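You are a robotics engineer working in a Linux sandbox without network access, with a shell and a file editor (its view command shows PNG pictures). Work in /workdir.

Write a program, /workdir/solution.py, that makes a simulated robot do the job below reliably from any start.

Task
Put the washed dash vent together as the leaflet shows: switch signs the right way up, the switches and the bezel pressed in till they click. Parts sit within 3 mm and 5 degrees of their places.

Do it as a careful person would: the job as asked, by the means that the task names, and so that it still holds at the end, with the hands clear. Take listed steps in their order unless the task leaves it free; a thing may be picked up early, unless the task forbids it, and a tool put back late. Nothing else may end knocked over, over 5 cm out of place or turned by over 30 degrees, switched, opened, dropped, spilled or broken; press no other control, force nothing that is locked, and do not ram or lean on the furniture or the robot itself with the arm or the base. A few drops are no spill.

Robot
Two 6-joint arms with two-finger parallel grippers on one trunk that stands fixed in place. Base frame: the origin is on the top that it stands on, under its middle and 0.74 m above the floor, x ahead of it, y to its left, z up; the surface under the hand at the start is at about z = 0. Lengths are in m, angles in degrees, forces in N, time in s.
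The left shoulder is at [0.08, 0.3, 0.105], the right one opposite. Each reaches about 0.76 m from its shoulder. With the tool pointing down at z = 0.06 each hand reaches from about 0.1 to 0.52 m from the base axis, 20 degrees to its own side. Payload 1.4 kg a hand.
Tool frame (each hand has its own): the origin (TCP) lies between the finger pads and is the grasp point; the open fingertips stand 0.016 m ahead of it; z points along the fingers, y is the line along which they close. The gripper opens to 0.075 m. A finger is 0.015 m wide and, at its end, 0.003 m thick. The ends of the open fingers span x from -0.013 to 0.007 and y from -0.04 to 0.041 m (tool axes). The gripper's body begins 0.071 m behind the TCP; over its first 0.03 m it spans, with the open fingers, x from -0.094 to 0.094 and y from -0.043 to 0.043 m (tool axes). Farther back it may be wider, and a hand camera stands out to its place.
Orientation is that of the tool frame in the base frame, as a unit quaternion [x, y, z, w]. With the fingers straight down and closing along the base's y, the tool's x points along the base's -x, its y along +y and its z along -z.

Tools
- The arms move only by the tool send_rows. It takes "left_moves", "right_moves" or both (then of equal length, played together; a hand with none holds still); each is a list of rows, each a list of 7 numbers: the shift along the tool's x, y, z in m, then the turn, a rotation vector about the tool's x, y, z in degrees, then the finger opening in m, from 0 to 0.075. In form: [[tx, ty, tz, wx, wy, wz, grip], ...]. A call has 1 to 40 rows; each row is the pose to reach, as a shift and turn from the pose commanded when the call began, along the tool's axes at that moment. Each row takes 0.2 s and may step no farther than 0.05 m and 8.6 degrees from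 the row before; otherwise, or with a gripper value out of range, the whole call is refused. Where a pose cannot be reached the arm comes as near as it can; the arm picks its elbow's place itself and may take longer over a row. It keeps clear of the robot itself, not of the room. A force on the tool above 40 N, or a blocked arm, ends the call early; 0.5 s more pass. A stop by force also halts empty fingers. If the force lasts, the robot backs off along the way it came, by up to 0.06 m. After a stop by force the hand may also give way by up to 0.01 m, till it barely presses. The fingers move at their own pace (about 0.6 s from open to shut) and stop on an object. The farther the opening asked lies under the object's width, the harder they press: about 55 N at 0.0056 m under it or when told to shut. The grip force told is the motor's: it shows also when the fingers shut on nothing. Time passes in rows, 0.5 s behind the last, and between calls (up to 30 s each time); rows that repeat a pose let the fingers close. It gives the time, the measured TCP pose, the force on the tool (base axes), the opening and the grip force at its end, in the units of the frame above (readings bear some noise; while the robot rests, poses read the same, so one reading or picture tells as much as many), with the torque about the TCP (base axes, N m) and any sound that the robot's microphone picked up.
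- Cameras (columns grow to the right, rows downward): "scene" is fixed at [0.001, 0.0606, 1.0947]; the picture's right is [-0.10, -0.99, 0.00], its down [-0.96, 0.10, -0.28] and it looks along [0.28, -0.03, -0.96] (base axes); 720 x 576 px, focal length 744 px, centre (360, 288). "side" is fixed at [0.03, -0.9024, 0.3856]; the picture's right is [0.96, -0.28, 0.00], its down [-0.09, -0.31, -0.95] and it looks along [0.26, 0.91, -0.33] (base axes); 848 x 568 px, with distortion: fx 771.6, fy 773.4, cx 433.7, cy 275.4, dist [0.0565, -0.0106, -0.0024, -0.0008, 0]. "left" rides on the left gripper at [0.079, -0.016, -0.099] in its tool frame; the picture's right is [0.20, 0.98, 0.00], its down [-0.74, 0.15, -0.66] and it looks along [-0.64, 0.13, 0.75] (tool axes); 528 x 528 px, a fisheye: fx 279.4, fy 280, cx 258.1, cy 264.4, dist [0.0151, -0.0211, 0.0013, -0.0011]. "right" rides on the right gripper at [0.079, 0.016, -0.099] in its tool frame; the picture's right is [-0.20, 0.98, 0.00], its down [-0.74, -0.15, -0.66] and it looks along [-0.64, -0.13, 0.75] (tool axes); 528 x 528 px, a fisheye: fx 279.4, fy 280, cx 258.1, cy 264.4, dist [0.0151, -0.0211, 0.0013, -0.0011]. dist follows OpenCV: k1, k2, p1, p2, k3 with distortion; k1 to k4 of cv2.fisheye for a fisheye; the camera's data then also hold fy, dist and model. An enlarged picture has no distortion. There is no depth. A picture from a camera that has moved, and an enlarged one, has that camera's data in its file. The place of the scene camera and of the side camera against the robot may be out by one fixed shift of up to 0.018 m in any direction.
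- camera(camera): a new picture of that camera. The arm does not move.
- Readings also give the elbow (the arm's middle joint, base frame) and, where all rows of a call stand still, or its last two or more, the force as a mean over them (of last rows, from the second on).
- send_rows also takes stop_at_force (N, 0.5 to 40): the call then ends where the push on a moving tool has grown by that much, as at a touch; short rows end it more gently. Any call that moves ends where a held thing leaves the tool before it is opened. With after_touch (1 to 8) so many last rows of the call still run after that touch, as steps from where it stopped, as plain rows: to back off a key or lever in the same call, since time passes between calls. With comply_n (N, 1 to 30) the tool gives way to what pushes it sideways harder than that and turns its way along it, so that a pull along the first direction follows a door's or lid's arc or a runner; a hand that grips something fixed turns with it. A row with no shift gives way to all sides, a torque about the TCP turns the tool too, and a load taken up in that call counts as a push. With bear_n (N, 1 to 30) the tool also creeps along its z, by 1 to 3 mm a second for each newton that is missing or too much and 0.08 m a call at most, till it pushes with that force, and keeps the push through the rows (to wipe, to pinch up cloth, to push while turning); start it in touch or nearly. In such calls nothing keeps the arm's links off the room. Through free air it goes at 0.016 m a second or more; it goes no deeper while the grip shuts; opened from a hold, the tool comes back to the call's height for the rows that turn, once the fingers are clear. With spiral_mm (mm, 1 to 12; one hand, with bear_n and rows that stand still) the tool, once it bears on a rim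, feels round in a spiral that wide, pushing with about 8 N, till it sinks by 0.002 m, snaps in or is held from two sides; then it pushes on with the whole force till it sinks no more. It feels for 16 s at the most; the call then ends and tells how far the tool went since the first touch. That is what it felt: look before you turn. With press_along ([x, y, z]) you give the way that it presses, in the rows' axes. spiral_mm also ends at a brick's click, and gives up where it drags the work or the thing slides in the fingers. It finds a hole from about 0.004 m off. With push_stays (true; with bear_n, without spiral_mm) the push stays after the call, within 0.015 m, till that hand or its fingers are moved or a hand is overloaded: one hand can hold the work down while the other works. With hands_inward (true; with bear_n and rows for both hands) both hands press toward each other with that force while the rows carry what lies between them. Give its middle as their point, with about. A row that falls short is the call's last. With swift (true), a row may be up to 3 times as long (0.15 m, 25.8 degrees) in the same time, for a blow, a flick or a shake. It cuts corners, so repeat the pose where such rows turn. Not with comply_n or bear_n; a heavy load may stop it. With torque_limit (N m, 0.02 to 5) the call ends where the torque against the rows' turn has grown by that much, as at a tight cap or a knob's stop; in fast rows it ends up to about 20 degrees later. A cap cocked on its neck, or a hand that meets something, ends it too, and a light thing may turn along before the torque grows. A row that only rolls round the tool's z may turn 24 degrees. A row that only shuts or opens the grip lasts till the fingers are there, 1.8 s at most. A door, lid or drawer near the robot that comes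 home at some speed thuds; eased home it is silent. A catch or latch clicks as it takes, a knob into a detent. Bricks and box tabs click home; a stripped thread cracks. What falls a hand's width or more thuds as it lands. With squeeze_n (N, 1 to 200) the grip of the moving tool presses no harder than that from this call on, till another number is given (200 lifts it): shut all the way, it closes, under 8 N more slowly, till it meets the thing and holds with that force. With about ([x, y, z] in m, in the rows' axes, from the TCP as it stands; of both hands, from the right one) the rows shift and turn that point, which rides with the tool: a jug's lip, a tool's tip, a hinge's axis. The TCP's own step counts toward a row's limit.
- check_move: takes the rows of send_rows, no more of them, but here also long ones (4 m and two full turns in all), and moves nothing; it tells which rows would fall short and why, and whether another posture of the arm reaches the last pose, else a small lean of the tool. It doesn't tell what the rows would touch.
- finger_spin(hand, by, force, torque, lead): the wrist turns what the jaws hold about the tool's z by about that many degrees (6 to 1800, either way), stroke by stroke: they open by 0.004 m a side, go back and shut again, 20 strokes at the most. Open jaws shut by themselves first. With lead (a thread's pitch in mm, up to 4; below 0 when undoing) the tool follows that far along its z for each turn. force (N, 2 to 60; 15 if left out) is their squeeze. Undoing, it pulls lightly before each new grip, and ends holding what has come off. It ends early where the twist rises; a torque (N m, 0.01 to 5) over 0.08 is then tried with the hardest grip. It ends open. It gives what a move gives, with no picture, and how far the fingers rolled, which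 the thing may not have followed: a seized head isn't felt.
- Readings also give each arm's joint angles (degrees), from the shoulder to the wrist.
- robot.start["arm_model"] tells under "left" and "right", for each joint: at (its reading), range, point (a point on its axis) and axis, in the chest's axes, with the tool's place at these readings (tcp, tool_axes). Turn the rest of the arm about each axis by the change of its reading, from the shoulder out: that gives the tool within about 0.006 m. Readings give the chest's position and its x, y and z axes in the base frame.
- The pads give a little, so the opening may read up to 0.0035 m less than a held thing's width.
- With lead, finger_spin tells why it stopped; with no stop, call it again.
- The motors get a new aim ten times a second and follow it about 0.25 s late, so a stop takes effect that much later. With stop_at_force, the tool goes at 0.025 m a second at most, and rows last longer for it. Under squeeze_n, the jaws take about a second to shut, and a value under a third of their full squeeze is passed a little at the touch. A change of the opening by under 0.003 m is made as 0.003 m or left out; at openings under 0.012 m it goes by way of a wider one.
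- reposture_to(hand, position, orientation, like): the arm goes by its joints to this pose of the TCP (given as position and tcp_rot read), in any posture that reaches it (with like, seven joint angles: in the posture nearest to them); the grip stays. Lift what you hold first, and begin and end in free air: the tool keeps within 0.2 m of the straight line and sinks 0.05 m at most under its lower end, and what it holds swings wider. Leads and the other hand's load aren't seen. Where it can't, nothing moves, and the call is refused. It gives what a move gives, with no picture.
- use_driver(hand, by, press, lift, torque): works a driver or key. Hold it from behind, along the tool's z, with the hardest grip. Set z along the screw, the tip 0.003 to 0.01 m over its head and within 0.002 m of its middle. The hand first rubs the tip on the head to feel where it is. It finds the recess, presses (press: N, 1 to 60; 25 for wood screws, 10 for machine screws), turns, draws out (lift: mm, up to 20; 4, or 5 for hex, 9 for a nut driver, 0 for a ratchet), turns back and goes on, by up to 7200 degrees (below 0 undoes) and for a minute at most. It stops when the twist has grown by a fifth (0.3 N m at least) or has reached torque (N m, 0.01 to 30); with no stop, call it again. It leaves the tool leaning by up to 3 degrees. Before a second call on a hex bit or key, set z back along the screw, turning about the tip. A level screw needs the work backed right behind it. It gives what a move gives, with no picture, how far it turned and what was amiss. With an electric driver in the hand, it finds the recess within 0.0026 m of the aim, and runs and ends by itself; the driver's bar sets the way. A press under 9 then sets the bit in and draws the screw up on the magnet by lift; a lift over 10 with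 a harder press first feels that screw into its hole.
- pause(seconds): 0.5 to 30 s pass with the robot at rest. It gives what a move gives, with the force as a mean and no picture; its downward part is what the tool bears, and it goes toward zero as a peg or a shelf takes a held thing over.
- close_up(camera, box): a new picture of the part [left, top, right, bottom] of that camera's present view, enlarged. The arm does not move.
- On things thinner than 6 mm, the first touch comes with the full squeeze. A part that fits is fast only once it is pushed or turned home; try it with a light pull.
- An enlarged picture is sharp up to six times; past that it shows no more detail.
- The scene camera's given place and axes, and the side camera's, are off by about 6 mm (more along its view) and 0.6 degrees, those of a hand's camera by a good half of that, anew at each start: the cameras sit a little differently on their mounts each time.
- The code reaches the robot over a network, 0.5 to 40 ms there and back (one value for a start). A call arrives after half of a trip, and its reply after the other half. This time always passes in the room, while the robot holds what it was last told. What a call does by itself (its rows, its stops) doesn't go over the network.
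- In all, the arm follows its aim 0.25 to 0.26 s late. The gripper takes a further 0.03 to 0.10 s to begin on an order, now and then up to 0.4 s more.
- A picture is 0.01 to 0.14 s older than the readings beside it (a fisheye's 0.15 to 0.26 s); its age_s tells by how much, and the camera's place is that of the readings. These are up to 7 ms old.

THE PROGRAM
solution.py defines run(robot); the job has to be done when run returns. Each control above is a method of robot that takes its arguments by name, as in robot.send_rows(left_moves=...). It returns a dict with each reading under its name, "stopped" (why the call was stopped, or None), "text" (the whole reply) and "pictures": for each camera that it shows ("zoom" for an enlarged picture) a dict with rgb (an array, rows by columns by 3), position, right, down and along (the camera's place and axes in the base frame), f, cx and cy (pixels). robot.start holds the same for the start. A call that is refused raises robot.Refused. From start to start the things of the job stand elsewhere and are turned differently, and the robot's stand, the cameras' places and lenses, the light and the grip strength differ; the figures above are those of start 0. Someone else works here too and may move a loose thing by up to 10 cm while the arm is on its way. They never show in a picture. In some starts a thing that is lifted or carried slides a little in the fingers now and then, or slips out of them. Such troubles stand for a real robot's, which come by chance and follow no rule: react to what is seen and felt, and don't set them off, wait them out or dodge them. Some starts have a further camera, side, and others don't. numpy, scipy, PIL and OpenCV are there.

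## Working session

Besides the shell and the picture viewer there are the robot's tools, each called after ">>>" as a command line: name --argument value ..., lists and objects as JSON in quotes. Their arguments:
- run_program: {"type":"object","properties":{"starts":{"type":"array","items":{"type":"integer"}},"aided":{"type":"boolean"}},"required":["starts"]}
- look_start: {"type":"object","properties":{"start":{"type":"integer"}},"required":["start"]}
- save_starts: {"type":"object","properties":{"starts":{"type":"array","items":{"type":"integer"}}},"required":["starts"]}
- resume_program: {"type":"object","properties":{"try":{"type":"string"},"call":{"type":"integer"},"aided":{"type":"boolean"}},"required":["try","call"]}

Start 0 reads:
clock: 0.0
left_position: [0.3964, 0.2954, 0.1212]
left_tcp_rot: [0.0, 1.0, -0.004, -0.004]
left_ft_force: [-0.6, -0.4, -0.4]
left_moment: [-0.01, 0.02, 0.06]
left_opening: 0.075
left_finger_force: 0.2
left_joint angles: [0.5, 24.8, 0.0, 75.2, 80.5, 89.6, 0.5]
left_elbow: [0.1911, 0.299, 0.345]
right_position: [0.3969, -0.2963, 0.125]
right_tcp_rot: [-0.005, 1.0, 0.003, -0.007]
right_ft_force: [-0.6, -0.6, -0.2]
right_moment: [0.07, -0.02, 0.01]
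right_opening: 0.075
right_finger_force: 0.1
right_joint angles: [0.4, 25.4, 0.0, 73.6, 81.9, 89.6, -0.1]
right_elbow: [0.193, -0.299, 0.344]
chest position: [0.0001, -0.0001, 0.105]
chest axes: [[1.0, 0.0, 0.0], [0.0, 1.0, 0.0], [0.0, 0.0, 1.0]]
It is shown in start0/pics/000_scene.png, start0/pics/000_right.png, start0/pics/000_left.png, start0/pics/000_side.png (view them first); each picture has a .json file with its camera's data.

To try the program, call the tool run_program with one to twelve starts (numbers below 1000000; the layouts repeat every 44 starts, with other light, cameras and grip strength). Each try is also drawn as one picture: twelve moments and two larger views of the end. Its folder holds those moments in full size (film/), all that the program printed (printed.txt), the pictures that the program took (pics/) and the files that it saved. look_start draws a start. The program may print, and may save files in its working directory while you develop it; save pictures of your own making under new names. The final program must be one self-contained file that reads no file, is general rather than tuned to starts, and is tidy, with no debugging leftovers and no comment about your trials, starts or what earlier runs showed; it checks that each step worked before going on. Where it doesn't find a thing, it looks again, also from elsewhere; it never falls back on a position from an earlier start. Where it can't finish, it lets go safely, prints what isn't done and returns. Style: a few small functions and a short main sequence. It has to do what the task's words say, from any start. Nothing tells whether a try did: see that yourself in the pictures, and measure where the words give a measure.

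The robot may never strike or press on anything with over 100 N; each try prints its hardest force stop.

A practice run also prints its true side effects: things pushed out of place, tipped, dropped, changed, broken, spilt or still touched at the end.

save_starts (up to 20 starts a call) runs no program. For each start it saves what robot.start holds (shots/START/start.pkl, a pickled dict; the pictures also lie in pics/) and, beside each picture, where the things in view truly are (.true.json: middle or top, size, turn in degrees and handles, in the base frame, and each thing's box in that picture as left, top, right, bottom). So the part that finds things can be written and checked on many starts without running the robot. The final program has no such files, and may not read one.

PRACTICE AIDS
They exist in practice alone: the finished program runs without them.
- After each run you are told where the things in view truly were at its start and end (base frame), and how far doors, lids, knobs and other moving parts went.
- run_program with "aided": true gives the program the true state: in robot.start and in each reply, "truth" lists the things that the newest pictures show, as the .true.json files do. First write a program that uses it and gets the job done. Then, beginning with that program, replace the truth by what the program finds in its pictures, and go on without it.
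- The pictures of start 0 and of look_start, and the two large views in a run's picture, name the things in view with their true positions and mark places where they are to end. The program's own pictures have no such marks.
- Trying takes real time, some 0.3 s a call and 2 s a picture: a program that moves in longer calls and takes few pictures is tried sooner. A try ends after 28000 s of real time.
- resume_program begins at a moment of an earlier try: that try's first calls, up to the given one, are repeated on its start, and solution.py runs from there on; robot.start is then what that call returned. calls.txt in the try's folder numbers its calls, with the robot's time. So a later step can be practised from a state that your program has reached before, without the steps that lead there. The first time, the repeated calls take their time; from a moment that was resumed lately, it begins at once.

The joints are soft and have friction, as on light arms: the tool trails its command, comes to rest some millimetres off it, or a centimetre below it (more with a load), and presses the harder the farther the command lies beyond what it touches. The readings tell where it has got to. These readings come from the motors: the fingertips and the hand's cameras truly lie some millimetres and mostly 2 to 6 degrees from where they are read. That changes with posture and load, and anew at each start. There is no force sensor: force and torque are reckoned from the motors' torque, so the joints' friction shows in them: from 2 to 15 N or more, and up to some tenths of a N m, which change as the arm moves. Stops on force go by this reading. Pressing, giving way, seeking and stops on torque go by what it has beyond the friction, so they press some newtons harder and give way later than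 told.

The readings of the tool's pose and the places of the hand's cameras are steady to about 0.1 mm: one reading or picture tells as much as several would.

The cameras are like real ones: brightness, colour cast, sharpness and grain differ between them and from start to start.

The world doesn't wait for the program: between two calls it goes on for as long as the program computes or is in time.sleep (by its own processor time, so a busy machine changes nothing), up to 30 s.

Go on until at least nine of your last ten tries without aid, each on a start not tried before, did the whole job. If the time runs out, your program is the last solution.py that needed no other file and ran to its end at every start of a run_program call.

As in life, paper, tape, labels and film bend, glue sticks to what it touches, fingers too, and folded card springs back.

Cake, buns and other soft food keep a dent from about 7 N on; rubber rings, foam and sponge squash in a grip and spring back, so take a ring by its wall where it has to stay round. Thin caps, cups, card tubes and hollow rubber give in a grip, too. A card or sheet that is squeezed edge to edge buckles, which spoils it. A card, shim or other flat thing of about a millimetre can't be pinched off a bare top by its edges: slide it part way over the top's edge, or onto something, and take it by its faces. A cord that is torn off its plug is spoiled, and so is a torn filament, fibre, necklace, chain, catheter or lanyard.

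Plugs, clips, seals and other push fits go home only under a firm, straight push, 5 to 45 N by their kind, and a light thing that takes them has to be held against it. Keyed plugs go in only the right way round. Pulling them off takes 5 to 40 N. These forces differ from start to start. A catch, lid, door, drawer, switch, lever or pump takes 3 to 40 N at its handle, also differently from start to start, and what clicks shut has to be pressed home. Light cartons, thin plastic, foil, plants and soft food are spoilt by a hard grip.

```bash
cd /workdir; ls -laR . | head -50; for f in start0/pics/*.json; do echo $f; cat $f; echo; done; nproc; free -g; python3 -c "import cv2, numpy, scipy; print(cv2.__version__, numpy.__version__, scipy.__version__)"
```

```text
.:
total 16
drwxr-xr-x  4 agent agent 4096 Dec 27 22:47 .
drwxr-xr-x 22 root  root  4096 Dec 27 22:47 ..
drwxr-xr-x  2 agent agent 4096 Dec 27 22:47 pics
drwxr-xr-x  3 agent agent 4096 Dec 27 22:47 start0

./pics:
total 8
drwxr-xr-x 2 agent agent 4096 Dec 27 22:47 .
drwxr-xr-x 4 agent agent 4096 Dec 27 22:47 ..

./start0:
total 12
drwxr-xr-x 3 agent agent 4096 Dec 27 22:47 .
drwxr-xr-x 4 agent agent 4096 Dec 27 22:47 ..
drwxr-xr-x 2 agent agent 4096 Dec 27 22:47 pics

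./start0/pics:
total 1928
drwxr-xr-x 2 agent agent   4096 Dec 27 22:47 .
drwxr-xr-x 3 agent agent   4096 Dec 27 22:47 ..
-rw-r--r-- 1 agent agent    275 Jan  1  1970 000_left.json
-rw-r--r-- 1 agent agent 329212 Jan  1  1970 000_left.png
-rw-r--r-- 1 agent agent    277 Jan  1  1970 000_right.json
-rw-r--r-- 1 agent agent 317063 Jan  1  1970 000_right.png
-rw-r--r-- 1 agent agent    197 Jan  1  1970 000_scene.json
-rw-r--r-- 1 agent agent 550427 Jan  1  1970 000_scene.png
-rw-r--r-- 1 agent agent    275 Jan  1  1970 000_side.json
-rw-r--r-- 1 agent agent 742936 Jan  1  1970 000_side.png
start0/pics/000_left.json
{"position": [0.3186, 0.2797, 0.2217], "right": [-0.2028, 0.9792, -0.0077], "down": [0.7429, 0.159, 0.6502], "along": [0.6379, 0.1261, -0.7597], "f": 279.4, "cx": 258.1, "cy": 264.4, "fy": 280.0, "dist": [0.0151, -0.0211, 0.0013, -0.0011], "model": "fisheye", "age_s": 0.181}
start0/pics/000_right.json
{"position": [0.3198, -0.2803, 0.2264], "right": [0.1929, 0.9812, 0.0015], "down": [0.7489, -0.1483, 0.6458], "along": [0.6339, -0.1235, -0.7635], "f": 279.4, "cx": 258.1, "cy": 264.4, "fy": 280.0, "dist": [0.0151, -0.0211, 0.0013, -0.0011], "model": "fisheye", "age_s": 0.221}
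start0/pics/000_scene.json
{"position": [0.001, 0.0606, 1.0947], "right": [-0.1008, -0.9949, 0.0], "down": [-0.9558, 0.0969, -0.2776], "along": [0.2762, -0.028, -0.9607], "f": 744.5, "cx": 360.0, "cy": 288.0, "age_s": 0.085}
start0/pics/000_side.json
{"position": [0.03, -0.9024, 0.3856], "right": [0.9609, -0.2768, 0.0], "down": [-0.0904, -0.3138, -0.9452], "along": [0.2616, 0.9082, -0.3266], "f": 771.6, "cx": 433.7, "cy": 275.4, "fy": 773.4, "dist": [0.0565, -0.0106, -0.0024, -0.0008, 0], "model": "radial", "age_s": 0.1}
2
               total        used        free      shared  buff/cache   available
Mem:               3           0           3           0           0           3
Swap:              0           0           0
4.12.0 2.3.5 1.16.1
```

View /workdir/start0/pics/000_scene.png

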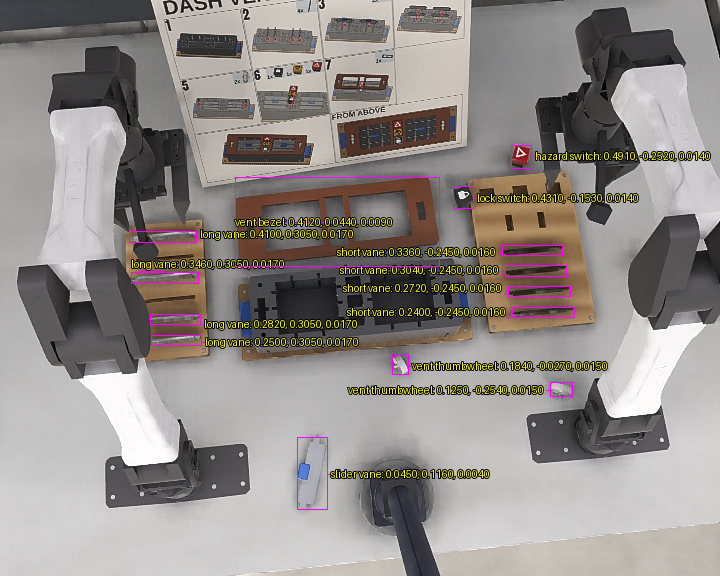

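View /workdir/start0/pics/000_right.png

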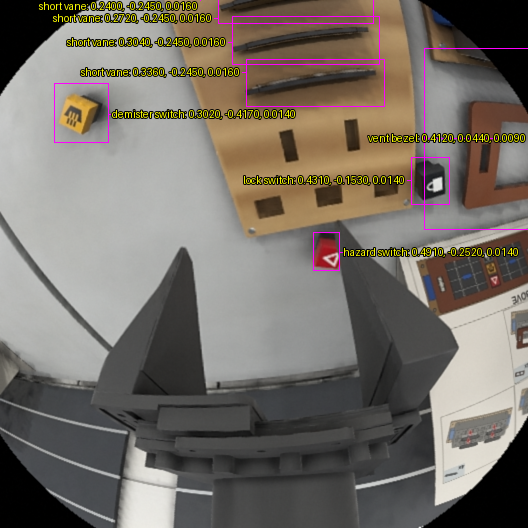

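View /workdir/start0/pics/000_left.png

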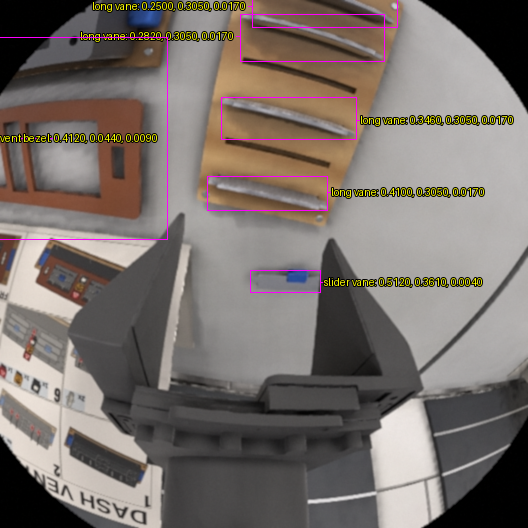

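View /workdir/start0/pics/000_side.png

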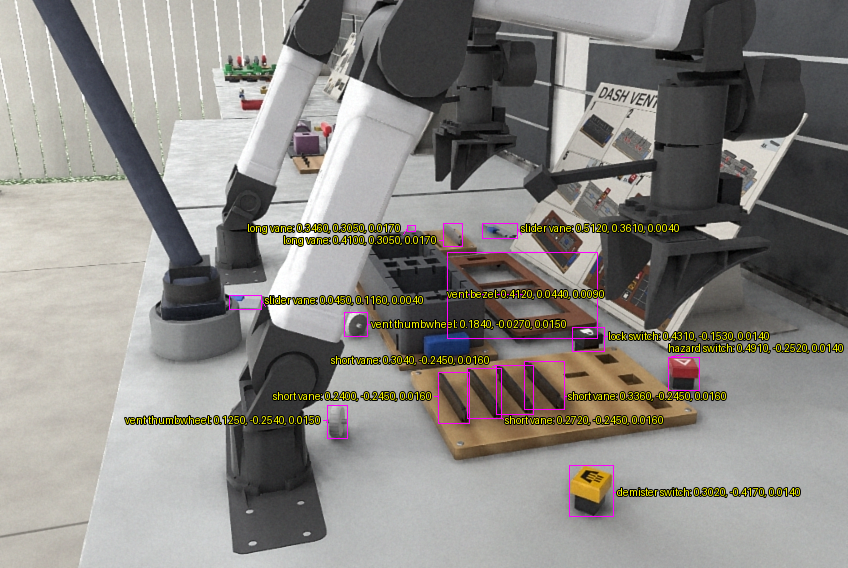

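```bash
cd /workdir; cat > solution.py <<'EOF'
import pickle
def run(robot):
    print(robot.start.keys())
    for k,v in robot.start.items():
        if k!='pictures': print(k, v)
    for box in ([150,0,480,200],[160,0,320,128],[310,0,470,128],[180,60,340,188],[310,60,470,188],[230,250,360,370],[350,250,480,370],[225,170,480,374]):
        r=robot.close_up(camera='scene', box=box)
        print(r['text'])
        print({k:(v if k!='rgb' else v.shape) for k,v in r['pictures']['zoom'].items()})
    print(r.keys())
EOF
```

```text
(no output)
```

>>> run_program --starts '[0]' --aided true

```text
start 0: the program ran to its end; ended at 0 s after 8 calls; force stops 0; side effects: none; picture: runs/001_start0/film.png
truly, at the start (base frame, m): short vane middle [0.24, -0.245, 0.016], turned -90.0 degrees; short vane middle [0.272, -0.245, 0.016], turned -90.0 degrees; short vane middle [0.304, -0.245, 0.016], turned -90.0 degrees; short vane middle [0.336, -0.245, 0.016], turned -90.0 degrees; long vane middle [0.25, 0.305, 0.017], turned -90.0 degrees; long vane middle [0.282, 0.305, 0.017], turned -90.0 degrees; long vane middle [0.346, 0.305, 0.017], turned -90.0 degrees; long vane middle [0.41, 0.305, 0.017], turned -90.0 degrees; slider vane middle [0.045, 0.116, 0.004], turned 163.0 degrees; slider vane middle [0.512, 0.361, 0.004], turned -80.0 degrees; vent thumbwheel middle [0.184, -0.027, 0.015], turned -65.0 degrees; vent thumbwheel middle [0.125, -0.254, 0.015], turned -21.0 degrees; hazard switch middle [0.491, -0.252, 0.014], turned 159.0 degrees; demister switch middle [0.302, -0.417, 0.014], turned 41.0 degrees; lock switch middle [0.431, -0.153, 0.014], turned -171.0 degrees; vent bezel middle [0.412, 0.044, 0.009], turned -89.0 degrees
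truly, at the end (base frame, m): short vane middle [0.24, -0.245, 0.016], turned -90.0 degrees; short vane middle [0.272, -0.245, 0.016], turned -90.0 degrees; short vane middle [0.304, -0.245, 0.016], turned -90.0 degrees; short vane middle [0.336, -0.245, 0.016], turned -90.0 degrees; long vane middle [0.25, 0.305, 0.017], turned -90.0 degrees; long vane middle [0.282, 0.305, 0.017], turned -90.0 degrees; long vane middle [0.346, 0.305, 0.017], turned -90.0 degrees; long vane middle [0.41, 0.305, 0.017], turned -90.0 degrees; slider vane middle [0.045, 0.116, 0.004], turned 163.0 degrees; slider vane middle [0.512, 0.361, 0.004], turned -80.0 degrees; vent thumbwheel middle [0.184, -0.027, 0.015], turned -65.0 degrees; vent thumbwheel middle [0.125, -0.254, 0.015], turned -21.0 degrees; hazard switch middle [0.491, -0.252, 0.014], turned 159.0 degrees; demister switch middle [0.302, -0.417, 0.014], turned 41.0 degrees; lock switch middle [0.431, -0.153, 0.014], turned -171.0 degrees; vent bezel middle [0.412, 0.044, 0.009], turned -89.0 degrees
008, -0.9949,  0.    ]), 'down': array([-0.9558,  0.0969, -0.2776]), 'along': array([ 0.2762, -0.028 , -0.9607]), 'f': 1624.4, 'cx': 458.2, 'cy': 628.4, 'age_s': 0.085, 'rgb': (576, 720, 3)}
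4.50 times; it has an f, cx and cy of its own
{'position': array([1.0000e-03, 6.0600e-02, 1.0947e+00]), 'right': array([-0.1008, -0.9949,  0.    ]), 'down': array([-0.9558,  0.0969, -0.2776]), 'along': array([ 0.2762, -0.028 , -0.9607]), 'f': 3350.3, 'cx': 900.0, 'cy': 1296.0, 'age_s': 0.112, 'rgb': (576, 720, 3)}
4.50 times; it has an f, cx and cy of its own
{'position': array([1.0000e-03, 6.0600e-02, 1.0947e+00]), 'right': array([-0.1008, -0.9949,  0.    ]), 'down': array([-0.9558,  0.0969, -0.2776]), 'along': array([ 0.2762, -0.028 , -0.9607]), 'f': 3350.3, 'cx': 225.0, 'cy': 1296.0, 'age_s': 0.095, 'rgb': (576, 720, 3)}
4.50 times; it has an f, cx and cy of its own
{'position': array([1.0000e-03, 6.0600e-02, 1.0947e+00]), 'right': array([-0.1008, -0.9949,  0.    ]), 'down': array([-0.9558,  0.0969, -0.2776]), 'along': array([ 0.2762, -0.028 , -0.9607]), 'f': 3350.3, 'cx': 810.0, 'cy': 1026.0, 'age_s': 0.112, 'rgb': (576, 720, 3)}
4.50 times; it has an f, cx and cy of its own
{'position': array([1.0000e-03, 6.0600e-02, 1.0947e+00]), 'right': array([-0.1008, -0.9949,  0.    ]), 'down': array([-0.9558,  0.0969, -0.2776]), 'along': array([ 0.2762, -0.028 , -0.9607]), 'f': 3350.3, 'cx': 225.0, 'cy': 1026.0, 'age_s': 0.095, 'rgb': (576, 720, 3)}
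4.80 times; it has an f, cx and cy of its own
{'position': array([1.0000e-03, 6.0600e-02, 1.0947e+00]), 'right': array([-0.1008, -0.9949,  0.    ]), 'down': array([-0.9558,  0.0969, -0.2776]), 'along': array([ 0.2762, -0.028 , -0.9607]), 'f': 3573.7, 'cx': 672.0, 'cy': 182.4, 'age_s': 0.088, 'rgb': (576, 720, 3)}
4.80 times; it has an f, cx and cy of its own
{'position': array([1.0000e-03, 6.0600e-02, 1.0947e+00]), 'right': array([-0.1008, -0.9949,  0.    ]), 'down': array([-0.9558,  0.0969, -0.2776]), 'along': array([ 0.2762, -0.028 , -0.9607]), 'f': 3573.7, 'cx': 96.0, 'cy': 182.4, 'age_s': 0.105, 'rgb': (576, 720, 3)}
2.82 times; it has an f, cx and cy of its own
{'position': array([1.0000e-03, 6.0600e-02, 1.0947e+00]), 'right': array([-0.1008, -0.9949,  0.    ]), 'down': array([-0.9558,  0.0969, -0.2776]), 'along': array([ 0.2762, -0.028 , -0.9607]), 'f': 2102.2, 'cx': 381.2, 'cy': 333.2, 'age_s': 0.089, 'rgb': (576, 720, 3)}
dict_keys(['stopped', 'text', '2.82 times; it has an f, cx and cy of its own', 'truth', 'pictures'])
```

>>> save_starts --starts '[0,1,2,3,4,5,6,7,8,9,10,11,12,13,14,15,16,17,18,19]'

```text
shots/0: start.pkl, pics/000_scene.true.json, pics/000_right.true.json, pics/000_left.true.json, pics/000_side.true.json
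shots/1: start.pkl, pics/000_scene.true.json, pics/000_right.true.json, pics/000_left.true.json, pics/000_side.true.json
shots/2: start.pkl, pics/000_scene.true.json, pics/000_right.true.json, pics/000_left.true.json, pics/000_side.true.json
shots/3: start.pkl, pics/000_scene.true.json, pics/000_right.true.json, pics/000_left.true.json, pics/000_side.true.json
shots/4: start.pkl, pics/000_scene.true.json, pics/000_right.true.json, pics/000_left.true.json, pics/000_side.true.json
shots/5: start.pkl, pics/000_scene.true.json, pics/000_right.true.json, pics/000_left.true.json, pics/000_side.true.json
shots/6: start.pkl, pics/000_scene.true.json, pics/000_right.true.json, pics/000_left.true.json, pics/000_side.true.json
shots/7: start.pkl, pics/000_scene.true.json, pics/000_right.true.json, pics/000_left.true.json, pics/000_side.true.json
shots/8: start.pkl, pics/000_scene.true.json, pics/000_right.true.json, pics/000_left.true.json, pics/000_side.true.json
shots/9: start.pkl, pics/000_scene.true.json, pics/000_right.true.json, pics/000_left.true.json, pics/000_side.true.json
shots/10: start.pkl, pics/000_scene.true.json, pics/000_right.true.json, pics/000_left.true.json, pics/000_side.true.json
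shots/11: start.pkl, pics/000_scene.true.json, pics/000_right.true.json, pics/000_left.true.json, pics/000_side.true.json
shots/12: start.pkl, pics/000_scene.true.json, pics/000_right.true.json, pics/000_left.true.json, pics/000_side.true.json
shots/13: start.pkl, pics/000_scene.true.json, pics/000_right.true.json, pics/000_left.true.json, pics/000_side.true.json
shots/14: start.pkl, pics/000_scene.true.json, pics/000_right.true.json, pics/000_left.true.json, pics/000_side.true.json
shots/15: start.pkl, pics/000_scene.true.json, pics/000_right.true.json, pics/000_left.true.json, pics/000_side.true.json
shots/16: start.pkl, pics/000_scene.true.json, pics/000_right.true.json, pics/000_left.true.json, pics/000_side.true.json
shots/17: start.pkl, pics/000_scene.true.json, pics/000_right.true.json, pics/000_left.true.json, pics/000_side.true.json
shots/18: start.pkl, pics/000_scene.true.json, pics/000_right.true.json, pics/000_left.true.json, pics/000_side.true.json
shots/19: start.pkl, pics/000_scene.true.json, pics/000_right.true.json, pics/000_left.true.json, pics/000_side.true.json
```

```bash
cd /workdir; ls -R runs/001_start0; head -c 7000 runs/001_start0/printed.txt; cat runs/001_start0/calls.txt; cat shots/0/pics/000_scene.true.json; ls shots/*/pics | head -60
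```

```text
runs/001_start0:
calls.txt
film
film.png
pics
printed.txt
solution.py

runs/001_start0/film:
00_0s.png
01_0s.png
02_0s.png
03_0s.png
04_0s.png
05_0s.png
06_0s.png
07_0s.png
08_0s.png
09_0s.png
10_0s.png
11_0s.png

runs/001_start0/pics:
000_left.json
000_left.png
000_right.json
000_right.png
000_scene.json
000_scene.png
000_side.json
000_side.png
001_zoom.json
001_zoom.png
002_zoom.json
002_zoom.png
003_zoom.json
003_zoom.png
004_zoom.json
004_zoom.png
005_zoom.json
005_zoom.png
006_zoom.json
006_zoom.png
007_zoom.json
007_zoom.png
008_zoom.json
008_zoom.png
dict_keys(['stopped', 'text', 'clock', 'left_position', 'left_tcp_rot', 'left_ft_force', 'left_moment', 'left_opening', 'left_finger_force', 'left_joint angles', 'left_elbow', 'right_position', 'right_tcp_rot', 'right_ft_force', 'right_moment', 'right_opening', 'right_finger_force', 'right_joint angles', 'right_elbow', 'chest position', 'chest axes', 'truth', 'pictures', 'arm_model'])
stopped None
text clock: 0.0
left_position: [0.3964, 0.2954, 0.1212]
left_tcp_rot: [0.0, 1.0, -0.004, -0.004]
left_ft_force: [-0.6, -0.4, -0.4]
left_moment: [-0.01, 0.02, 0.06]
left_opening: 0.075
left_finger_force: 0.2
left_joint angles: [0.5, 24.8, 0.0, 75.2, 80.5, 89.6, 0.5]
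left_elbow: [0.1911, 0.299, 0.345]
right_position: [0.3969, -0.2963, 0.125]
right_tcp_rot: [-0.005, 1.0, 0.003, -0.007]
right_ft_force: [-0.6, -0.6, -0.2]
right_moment: [0.07, -0.02, 0.01]
right_opening: 0.075
right_finger_force: 0.1
right_joint angles: [0.4, 25.4, 0.0, 73.6, 81.9, 89.6, -0.1]
right_elbow: [0.193, -0.299, 0.344]
chest position: [0.0001, -0.0001, 0.105]
chest axes: [[1.0, 0.0, 0.0], [0.0, 1.0, 0.0], [0.0, 0.0, 1.0]]
clock 0.0
left_position [0.3964, 0.2954, 0.1212]
left_tcp_rot [0.0, 1.0, -0.004, -0.004]
left_ft_force [-0.6, -0.4, -0.4]
left_moment [-0.01, 0.02, 0.06]
left_opening 0.075
left_finger_force 0.2
left_joint angles [0.5, 24.8, 0.0, 75.2, 80.5, 89.6, 0.5]
left_elbow [0.1911, 0.299, 0.345]
right_position [0.3969, -0.2963, 0.125]
right_tcp_rot [-0.005, 1.0, 0.003, -0.007]
right_ft_force [-0.6, -0.6, -0.2]
right_moment [0.07, -0.02, 0.01]
right_opening 0.075
right_finger_force 0.1
right_joint angles [0.4, 25.4, 0.0, 73.6, 81.9, 89.6, -0.1]
right_elbow [0.193, -0.299, 0.344]
chest position [0.0001, -0.0001, 0.105]
chest axes [[1.0, 0.0, 0.0], [0.0, 1.0, 0.0], [0.0, 0.0, 1.0]]
truth [{'name': 'short vane', 'centre': [0.24, -0.245, 0.016], 'size': [0.09, 0.004, 0.023], 'yaw': -90.0, 'tilt': 0, 'foot_top_z': [0.004, 0.027]}, {'name': 'short vane', 'centre': [0.272, -0.245, 0.016], 'size': [0.09, 0.004, 0.023], 'yaw': -90.0, 'tilt': 0, 'foot_top_z': [0.004, 0.027]}, {'name': 'short vane', 'centre': [0.304, -0.245, 0.016], 'size': [0.09, 0.004, 0.023], 'yaw': -90.0, 'tilt': 0, 'foot_top_z': [0.004, 0.027]}, {'name': 'short vane', 'centre': [0.336, -0.245, 0.016], 'size': [0.09, 0.004, 0.023], 'yaw': -90.0, 'tilt': 0, 'foot_top_z': [0.004, 0.027]}, {'name': 'long vane', 'centre': [0.25, 0.305, 0.017], 'size': [0.098, 0.004, 0.025], 'yaw': -90.0, 'tilt': 0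, 'foot_top_z': [0.004, 0.029]}, {'name': 'long vane', 'centre': [0.282, 0.305, 0.017], 'size': [0.098, 0.004, 0.025], 'yaw': -90.0, 'tilt': 0, 'foot_top_z': [0.004, 0.029]}, {'name': 'long vane', 'centre': [0.346, 0.305, 0.017], 'size': [0.098, 0.004, 0.025], 'yaw': -90.0, 'tilt': 0, 'foot_top_z': [0.004, 0.029]}, {'name': 'long vane', 'centre': [0.41, 0.305, 0.017], 'size': [0.098, 0.004, 0.025], 'yaw': -90.0, 'tilt': 0, 'foot_top_z': [0.004, 0.029]}, {'name': 'slider vane', 'centre': [0.045, 0.116, 0.004], 'size': [0.098, 0.008, 0.032], 'yaw': 163.0, 'tilt': 83, 'foot_top_z': [-0.002, 0.01]}, {'name': 'slider vane', 'centre': [0.512, 0.361, 0.004], 'size': [0.098, 0.008, 0.032], 'yaw': -80.0, 'tilt': 83, 'foot_top_z': [-0.002, 0.01]}, {'name': 'vent thumbwheel', 'centre': [0.184, -0.027, 0.015], 'size': [0.019, 0.03, 0.03], 'yaw': -65.0, 'tilt': 0, 'foot_top_z': [0.0, 0.03]}, {'name': 'vent thumbwheel', 'centre': [0.125, -0.254, 0.015], 'size': [0.019, 0.03, 0.03], 'yaw': -21.0, 'tilt': 0, 'foot_top_z': [0.0, 0.03]}, {'name': 'hazard switch', 'centre': [0.491, -0.252, 0.014], 'size': [0.026, 0.024, 0.028], 'yaw': 159.0, 'tilt': 0, 'foot_top_z': [0.0, 0.028]}, {'name': 'demister switch', 'centre': [0.302, -0.417, 0.014], 'size': [0.026, 0.024, 0.028], 'yaw': 41.0, 'tilt': 0, 'foot_top_z': [0.0, 0.028]}, {'name': 'lock switch', 'centre': [0.431, -0.153, 0.014], 'size': [0.026, 0.024, 0.028], 'yaw': -171.0, 'tilt': 0, 'foot_top_z': [0.0, 0.028]}, {'name': 'vent bezel', 'centre': [0.412, 0.044, 0.009], 'size': [0.302, 0.11, 0.017], 'yaw': -89.0, 'tilt': 0, 'foot_top_z': [0.0, 0.017]}]
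arm_model {'left': {'at': [0.5, 24.79, 0.0, 75.2, 80.46, 89.6, 0.49], 'range': [[-148.0, 173.0], [-88.0, 118.0], [0.0, 0.0], [2.0, 175.0], [-88.0, 88.0], [2.0, 178.0], [-118.0, 118.0]], 'point': [[0.06, 0.3, -0.0409], [0.08, 0.2998, 0.0], [0.08, 0.2998, 0.0], [0.1907, 0.2988, 0.2397], [0.4424, 0.2967, 0.2563], [0.4813, 0.2964, 0.1819], [0.4415, 0.2965, 0.147]], 'axis': [[0.0, 0.0, -1.0], [0.0086, 1.0, 0.0], [0.0, 0.0, 0.0], [0.0086, 1.0, 0.0], [0.0086, 1.0, 0.0], [0.9999, -0.0086, -0.0079], [0.008, 0.007, 0.9999]], 'slides': [False, False, False, False, False, False, False], 'tcp': [0.3965, 0.2955, 0.0163], 'tool_axes': [[-1.0, 0.0, 0.008], [0.0, 1.0, -0.007], [-0.008, -0.007, -0.9999]]}, 'right': {'at': [0.45, 25.35, 0.0, 73.64, 81.86, 89.64, -0.14], 'range': [[-148.0, 173.0], [-88.0, 118.0], [0.0, 0.0], [2.0, 175.0], [-88.0, 88.0], [2.0, 178.0], [-118.0, 118.0]], 'point': [[0.06, -0.3, -0.0409], [0.08, -0.2998, 0.0], [0.08, -0.2998, 0.0], [0.193, -0.2989, 0.2386], [0.4444, -0.297, 0.2596], [0.4828, -0.2967, 0.185], [0.4428, -0.2968, 0.1503]], 'axis': [[0.0, 0.0, 1.0], [-0.0078, 1.0, 0.0], [0.0, 0.0, 0.0], [-0.0078, 1.0, 0.0], [-0.0078, 1.0, 0.0], [-0.9999, -0.0078, 0.0148], [-0.0149, 0.0062, -0.9999]], 'slides': [False, False, False, False, False, False, False], 'tcp': [0.3968, -0.2964, 0.02], 'tool_axes': [[-0.9998, -0.0103, 0.0148], [-0.0102, 0.9999, 0.0063], [-0.0149, 0.0062, -0.9999]]}}
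2.18 times; it has an f, cx and cy of its own
{'position': array([1.0000e-03, 6.0600e-02, 1.0947e+00]), 'right': array([-0.1008, -0.9949,  0.    ]), 'down': array([-0.9558,  0.0969, -0.2776]), 'along': array([ 0.2762, -0.028 , -0.9607]), 'f': 1624.4, 'cx': 458.2, 'cy': 628.4, 'age_s': 0.085, 'rgb': (576, 720, 3)}
4.50 times; it has an f, cx and cy of its own
{'position': array([1.0000e-03, 6.0600e-02, 1.0947e+00]), 'right': array([-0.1008, -0.9949,  0.    ]), 'down': array([-0.9558,  0.0969, -0.2776]), 'along': array([ 0.2762, -0.028 , -0.9607]), 'f': 3350.3, 'cx': 900.0, 'cy': 1296.0, 'age_s': 0.112, 'rgb': (576, 720, 3)}
4.50 times; it has an f, cx and cy of its own
{'position': array([1.0000e-03, 6.0600e-02, 1.0947e+00]), 'right': array([-0.1008, -0.9949,  0.    ]), 'down': array([-0.9558,  0.0969, -0.2776]), 'along': array([ 0.2762, -0.028 , -0.9607]), 'f': 3350.3, 'cx': 225.0, 'cy': 1296.0, 'age_s': 0.095, 'rgb': (576, 720, 3)}
4.50 times; it has an f, cx and cy of its own
{'position': array([1.0000e-03, 6.0600e-02, 1.0947e+00]), 'right': array([-0.1008, -0.9949,  0.    ]), 'down': array([-0.9558,  0.0969, -0.2776]), 'along': array([ 0.2762, -0.028 , -0.9607]), 'f': 3350.3, 'cx': 810.0, 'cy': 1026.0, 'age_s': 0.112, 'rgb': (576, 720, 3)}
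4.50 times; it has an f, cx and cy of its own
{'position': array([1.0000e-03, 6.0600e-02, 1.0947e+00]), 'right': array([-0.1008, -0.9949,  0.    ]), 'down': array([-0.9558,  0.0969, -0.2776]), 'along': array([ 0.2762, -0.028 , -0.9607]), 'f': 1 0.1 s close_up
2 0.2 s close_up
3 0.2 s close_up
4 0.3 s close_up
5 0.3 s close_up
6 0.4 s close_up
7 0.4 s close_up
8 0.5 s close_up
{"time_s": 0.0, "things": [{"name": "short vane", "centre": [0.24, -0.245, 0.016], "size": [0.09, 0.004, 0.023], "yaw": -90.0, "tilt": 0, "foot_top_z": [0.004, 0.027], "box": [512, 307, 574, 317]}, {"name": "short vane", "centre": [0.272, -0.245, 0.016], "size": [0.09, 0.004, 0.023], "yaw": -90.0, "tilt": 0, "foot_top_z": [0.004, 0.027], "box": [508, 286, 570, 296]}, {"name": "short vane", "centre": [0.304, -0.245, 0.016], "size": [0.09, 0.004, 0.023], "yaw": -90.0, "tilt": 0, "foot_top_z": [0.004, 0.027], "box": [505, 265, 566, 276]}, {"name": "short vane", "centre": [0.336, -0.245, 0.016], "size": [0.09, 0.004, 0.023], "yaw": -90.0, "tilt": 0, "foot_top_z": [0.004, 0.027], "box": [502, 245, 562, 255]}, {"name": "long vane", "centre": [0.25, 0.305, 0.017], "size": [0.098, 0.004, 0.025], "yaw": -90.0, "tilt": 0, "foot_top_z": [0.004, 0.029], "box": [151, 335, 201, 345]}, {"name": "long vane", "centre": [0.282, 0.305, 0.017], "size": [0.098, 0.004, 0.025], "yaw": -90.0, "tilt": 0, "foot_top_z": [0.004, 0.029], "box": [150, 314, 200, 324]}, {"name": "long vane", "centre": [0.346, 0.305, 0.017], "size": [0.098, 0.004, 0.025], "yaw": -90.0, "tilt": 0, "foot_top_z": [0.004, 0.029], "box": [131, 272, 198, 283]}, {"name": "long vane", "centre": [0.41, 0.305, 0.017], "size": [0.098, 0.004, 0.025], "yaw": -90.0, "tilt": 0, "foot_top_z": [0.004, 0.029], "box": [129, 231, 196, 242]}, {"name": "slider vane", "centre":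 [0.045, 0.116, 0.004], "size": [0.098, 0.008, 0.032], "yaw": 163.0, "tilt": 83, "foot_top_z": [-0.002, 0.01], "box": [297, 437, 327, 509]}, {"name": "slider vane", "centre": [0.512, 0.361, 0.004], "size": [0.098, 0.008, 0.032], "yaw": -80.0, "tilt": 83, "foot_top_z": [-0.002, 0.01]}, {"name": "vent thumbwheel", "centre": [0.184, -0.027, 0.015], "size": [0.019, 0.03, 0.03], "yaw": -65.0, "tilt": 0, "foot_top_z": [0.0, 0.03], "box": [392, 354, 408, 374]}, {"name": "vent thumbwheel", "centre": [0.125, -0.254, 0.015], "size": [0.019, 0.03, 0.03], "yaw": -21.0, "tilt": 0, "foot_top_z": [0.0, 0.03], "box": [550, 382, 572, 396]}, {"name": "hazard switch", "centre": [0.491, -0.252, 0.014], "size": [0.026, 0.024, 0.028], "yaw": 159.0, "tilt": 0, "foot_top_z": [0.0, 0.028], "box": [511, 145, 531, 168]}, {"name": "demister switch", "centre": [0.302, -0.417, 0.014], "size": [0.026, 0.024, 0.028], "yaw": 41.0, "tilt": 0, "foot_top_z": [0.0, 0.028]}, {"name": "lock switch", "centre": [0.431, -0.153, 0.014], "size": [0.026, 0.024, 0.028], "yaw": -171.0, "tilt": 0, "foot_top_z": [0.0, 0.028], "box": [453, 186, 473, 208]}, {"name": "vent bezel", "centre": [0.412, 0.044, 0.009], "size": [0.302, 0.11, 0.017], "yaw": -89.0, "tilt": 0, "foot_top_z": [0.0, 0.017], "box": [235, 177, 439, 266]}]}shots/0/pics:
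000_left.json
000_left.png
000_left.true.json
000_right.json
000_right.png
000_right.true.json
000_scene.json
000_scene.png
000_scene.true.json
000_side.json
000_side.png
000_side.true.json

shots/1/pics:
000_left.json
000_left.png
000_left.true.json
000_right.json
000_right.png
000_right.true.json
000_scene.json
000_scene.png
000_scene.true.json
000_side.json
000_side.png
000_side.true.json

shots/10/pics:
000_left.json
000_left.png
000_left.true.json
000_right.json
000_right.png
000_right.true.json
000_scene.json
000_scene.png
000_scene.true.json
000_side.json
000_side.png
000_side.true.json

shots/11/pics:
000_left.json
000_left.png
000_left.true.json
000_right.json
000_right.png
000_right.true.json
000_scene.json
000_scene.png
000_scene.true.json
000_side.json
000_side.png
000_side.true.json

shots/12/pics:
000_left.json
000_left.png
000_left.true.json
```

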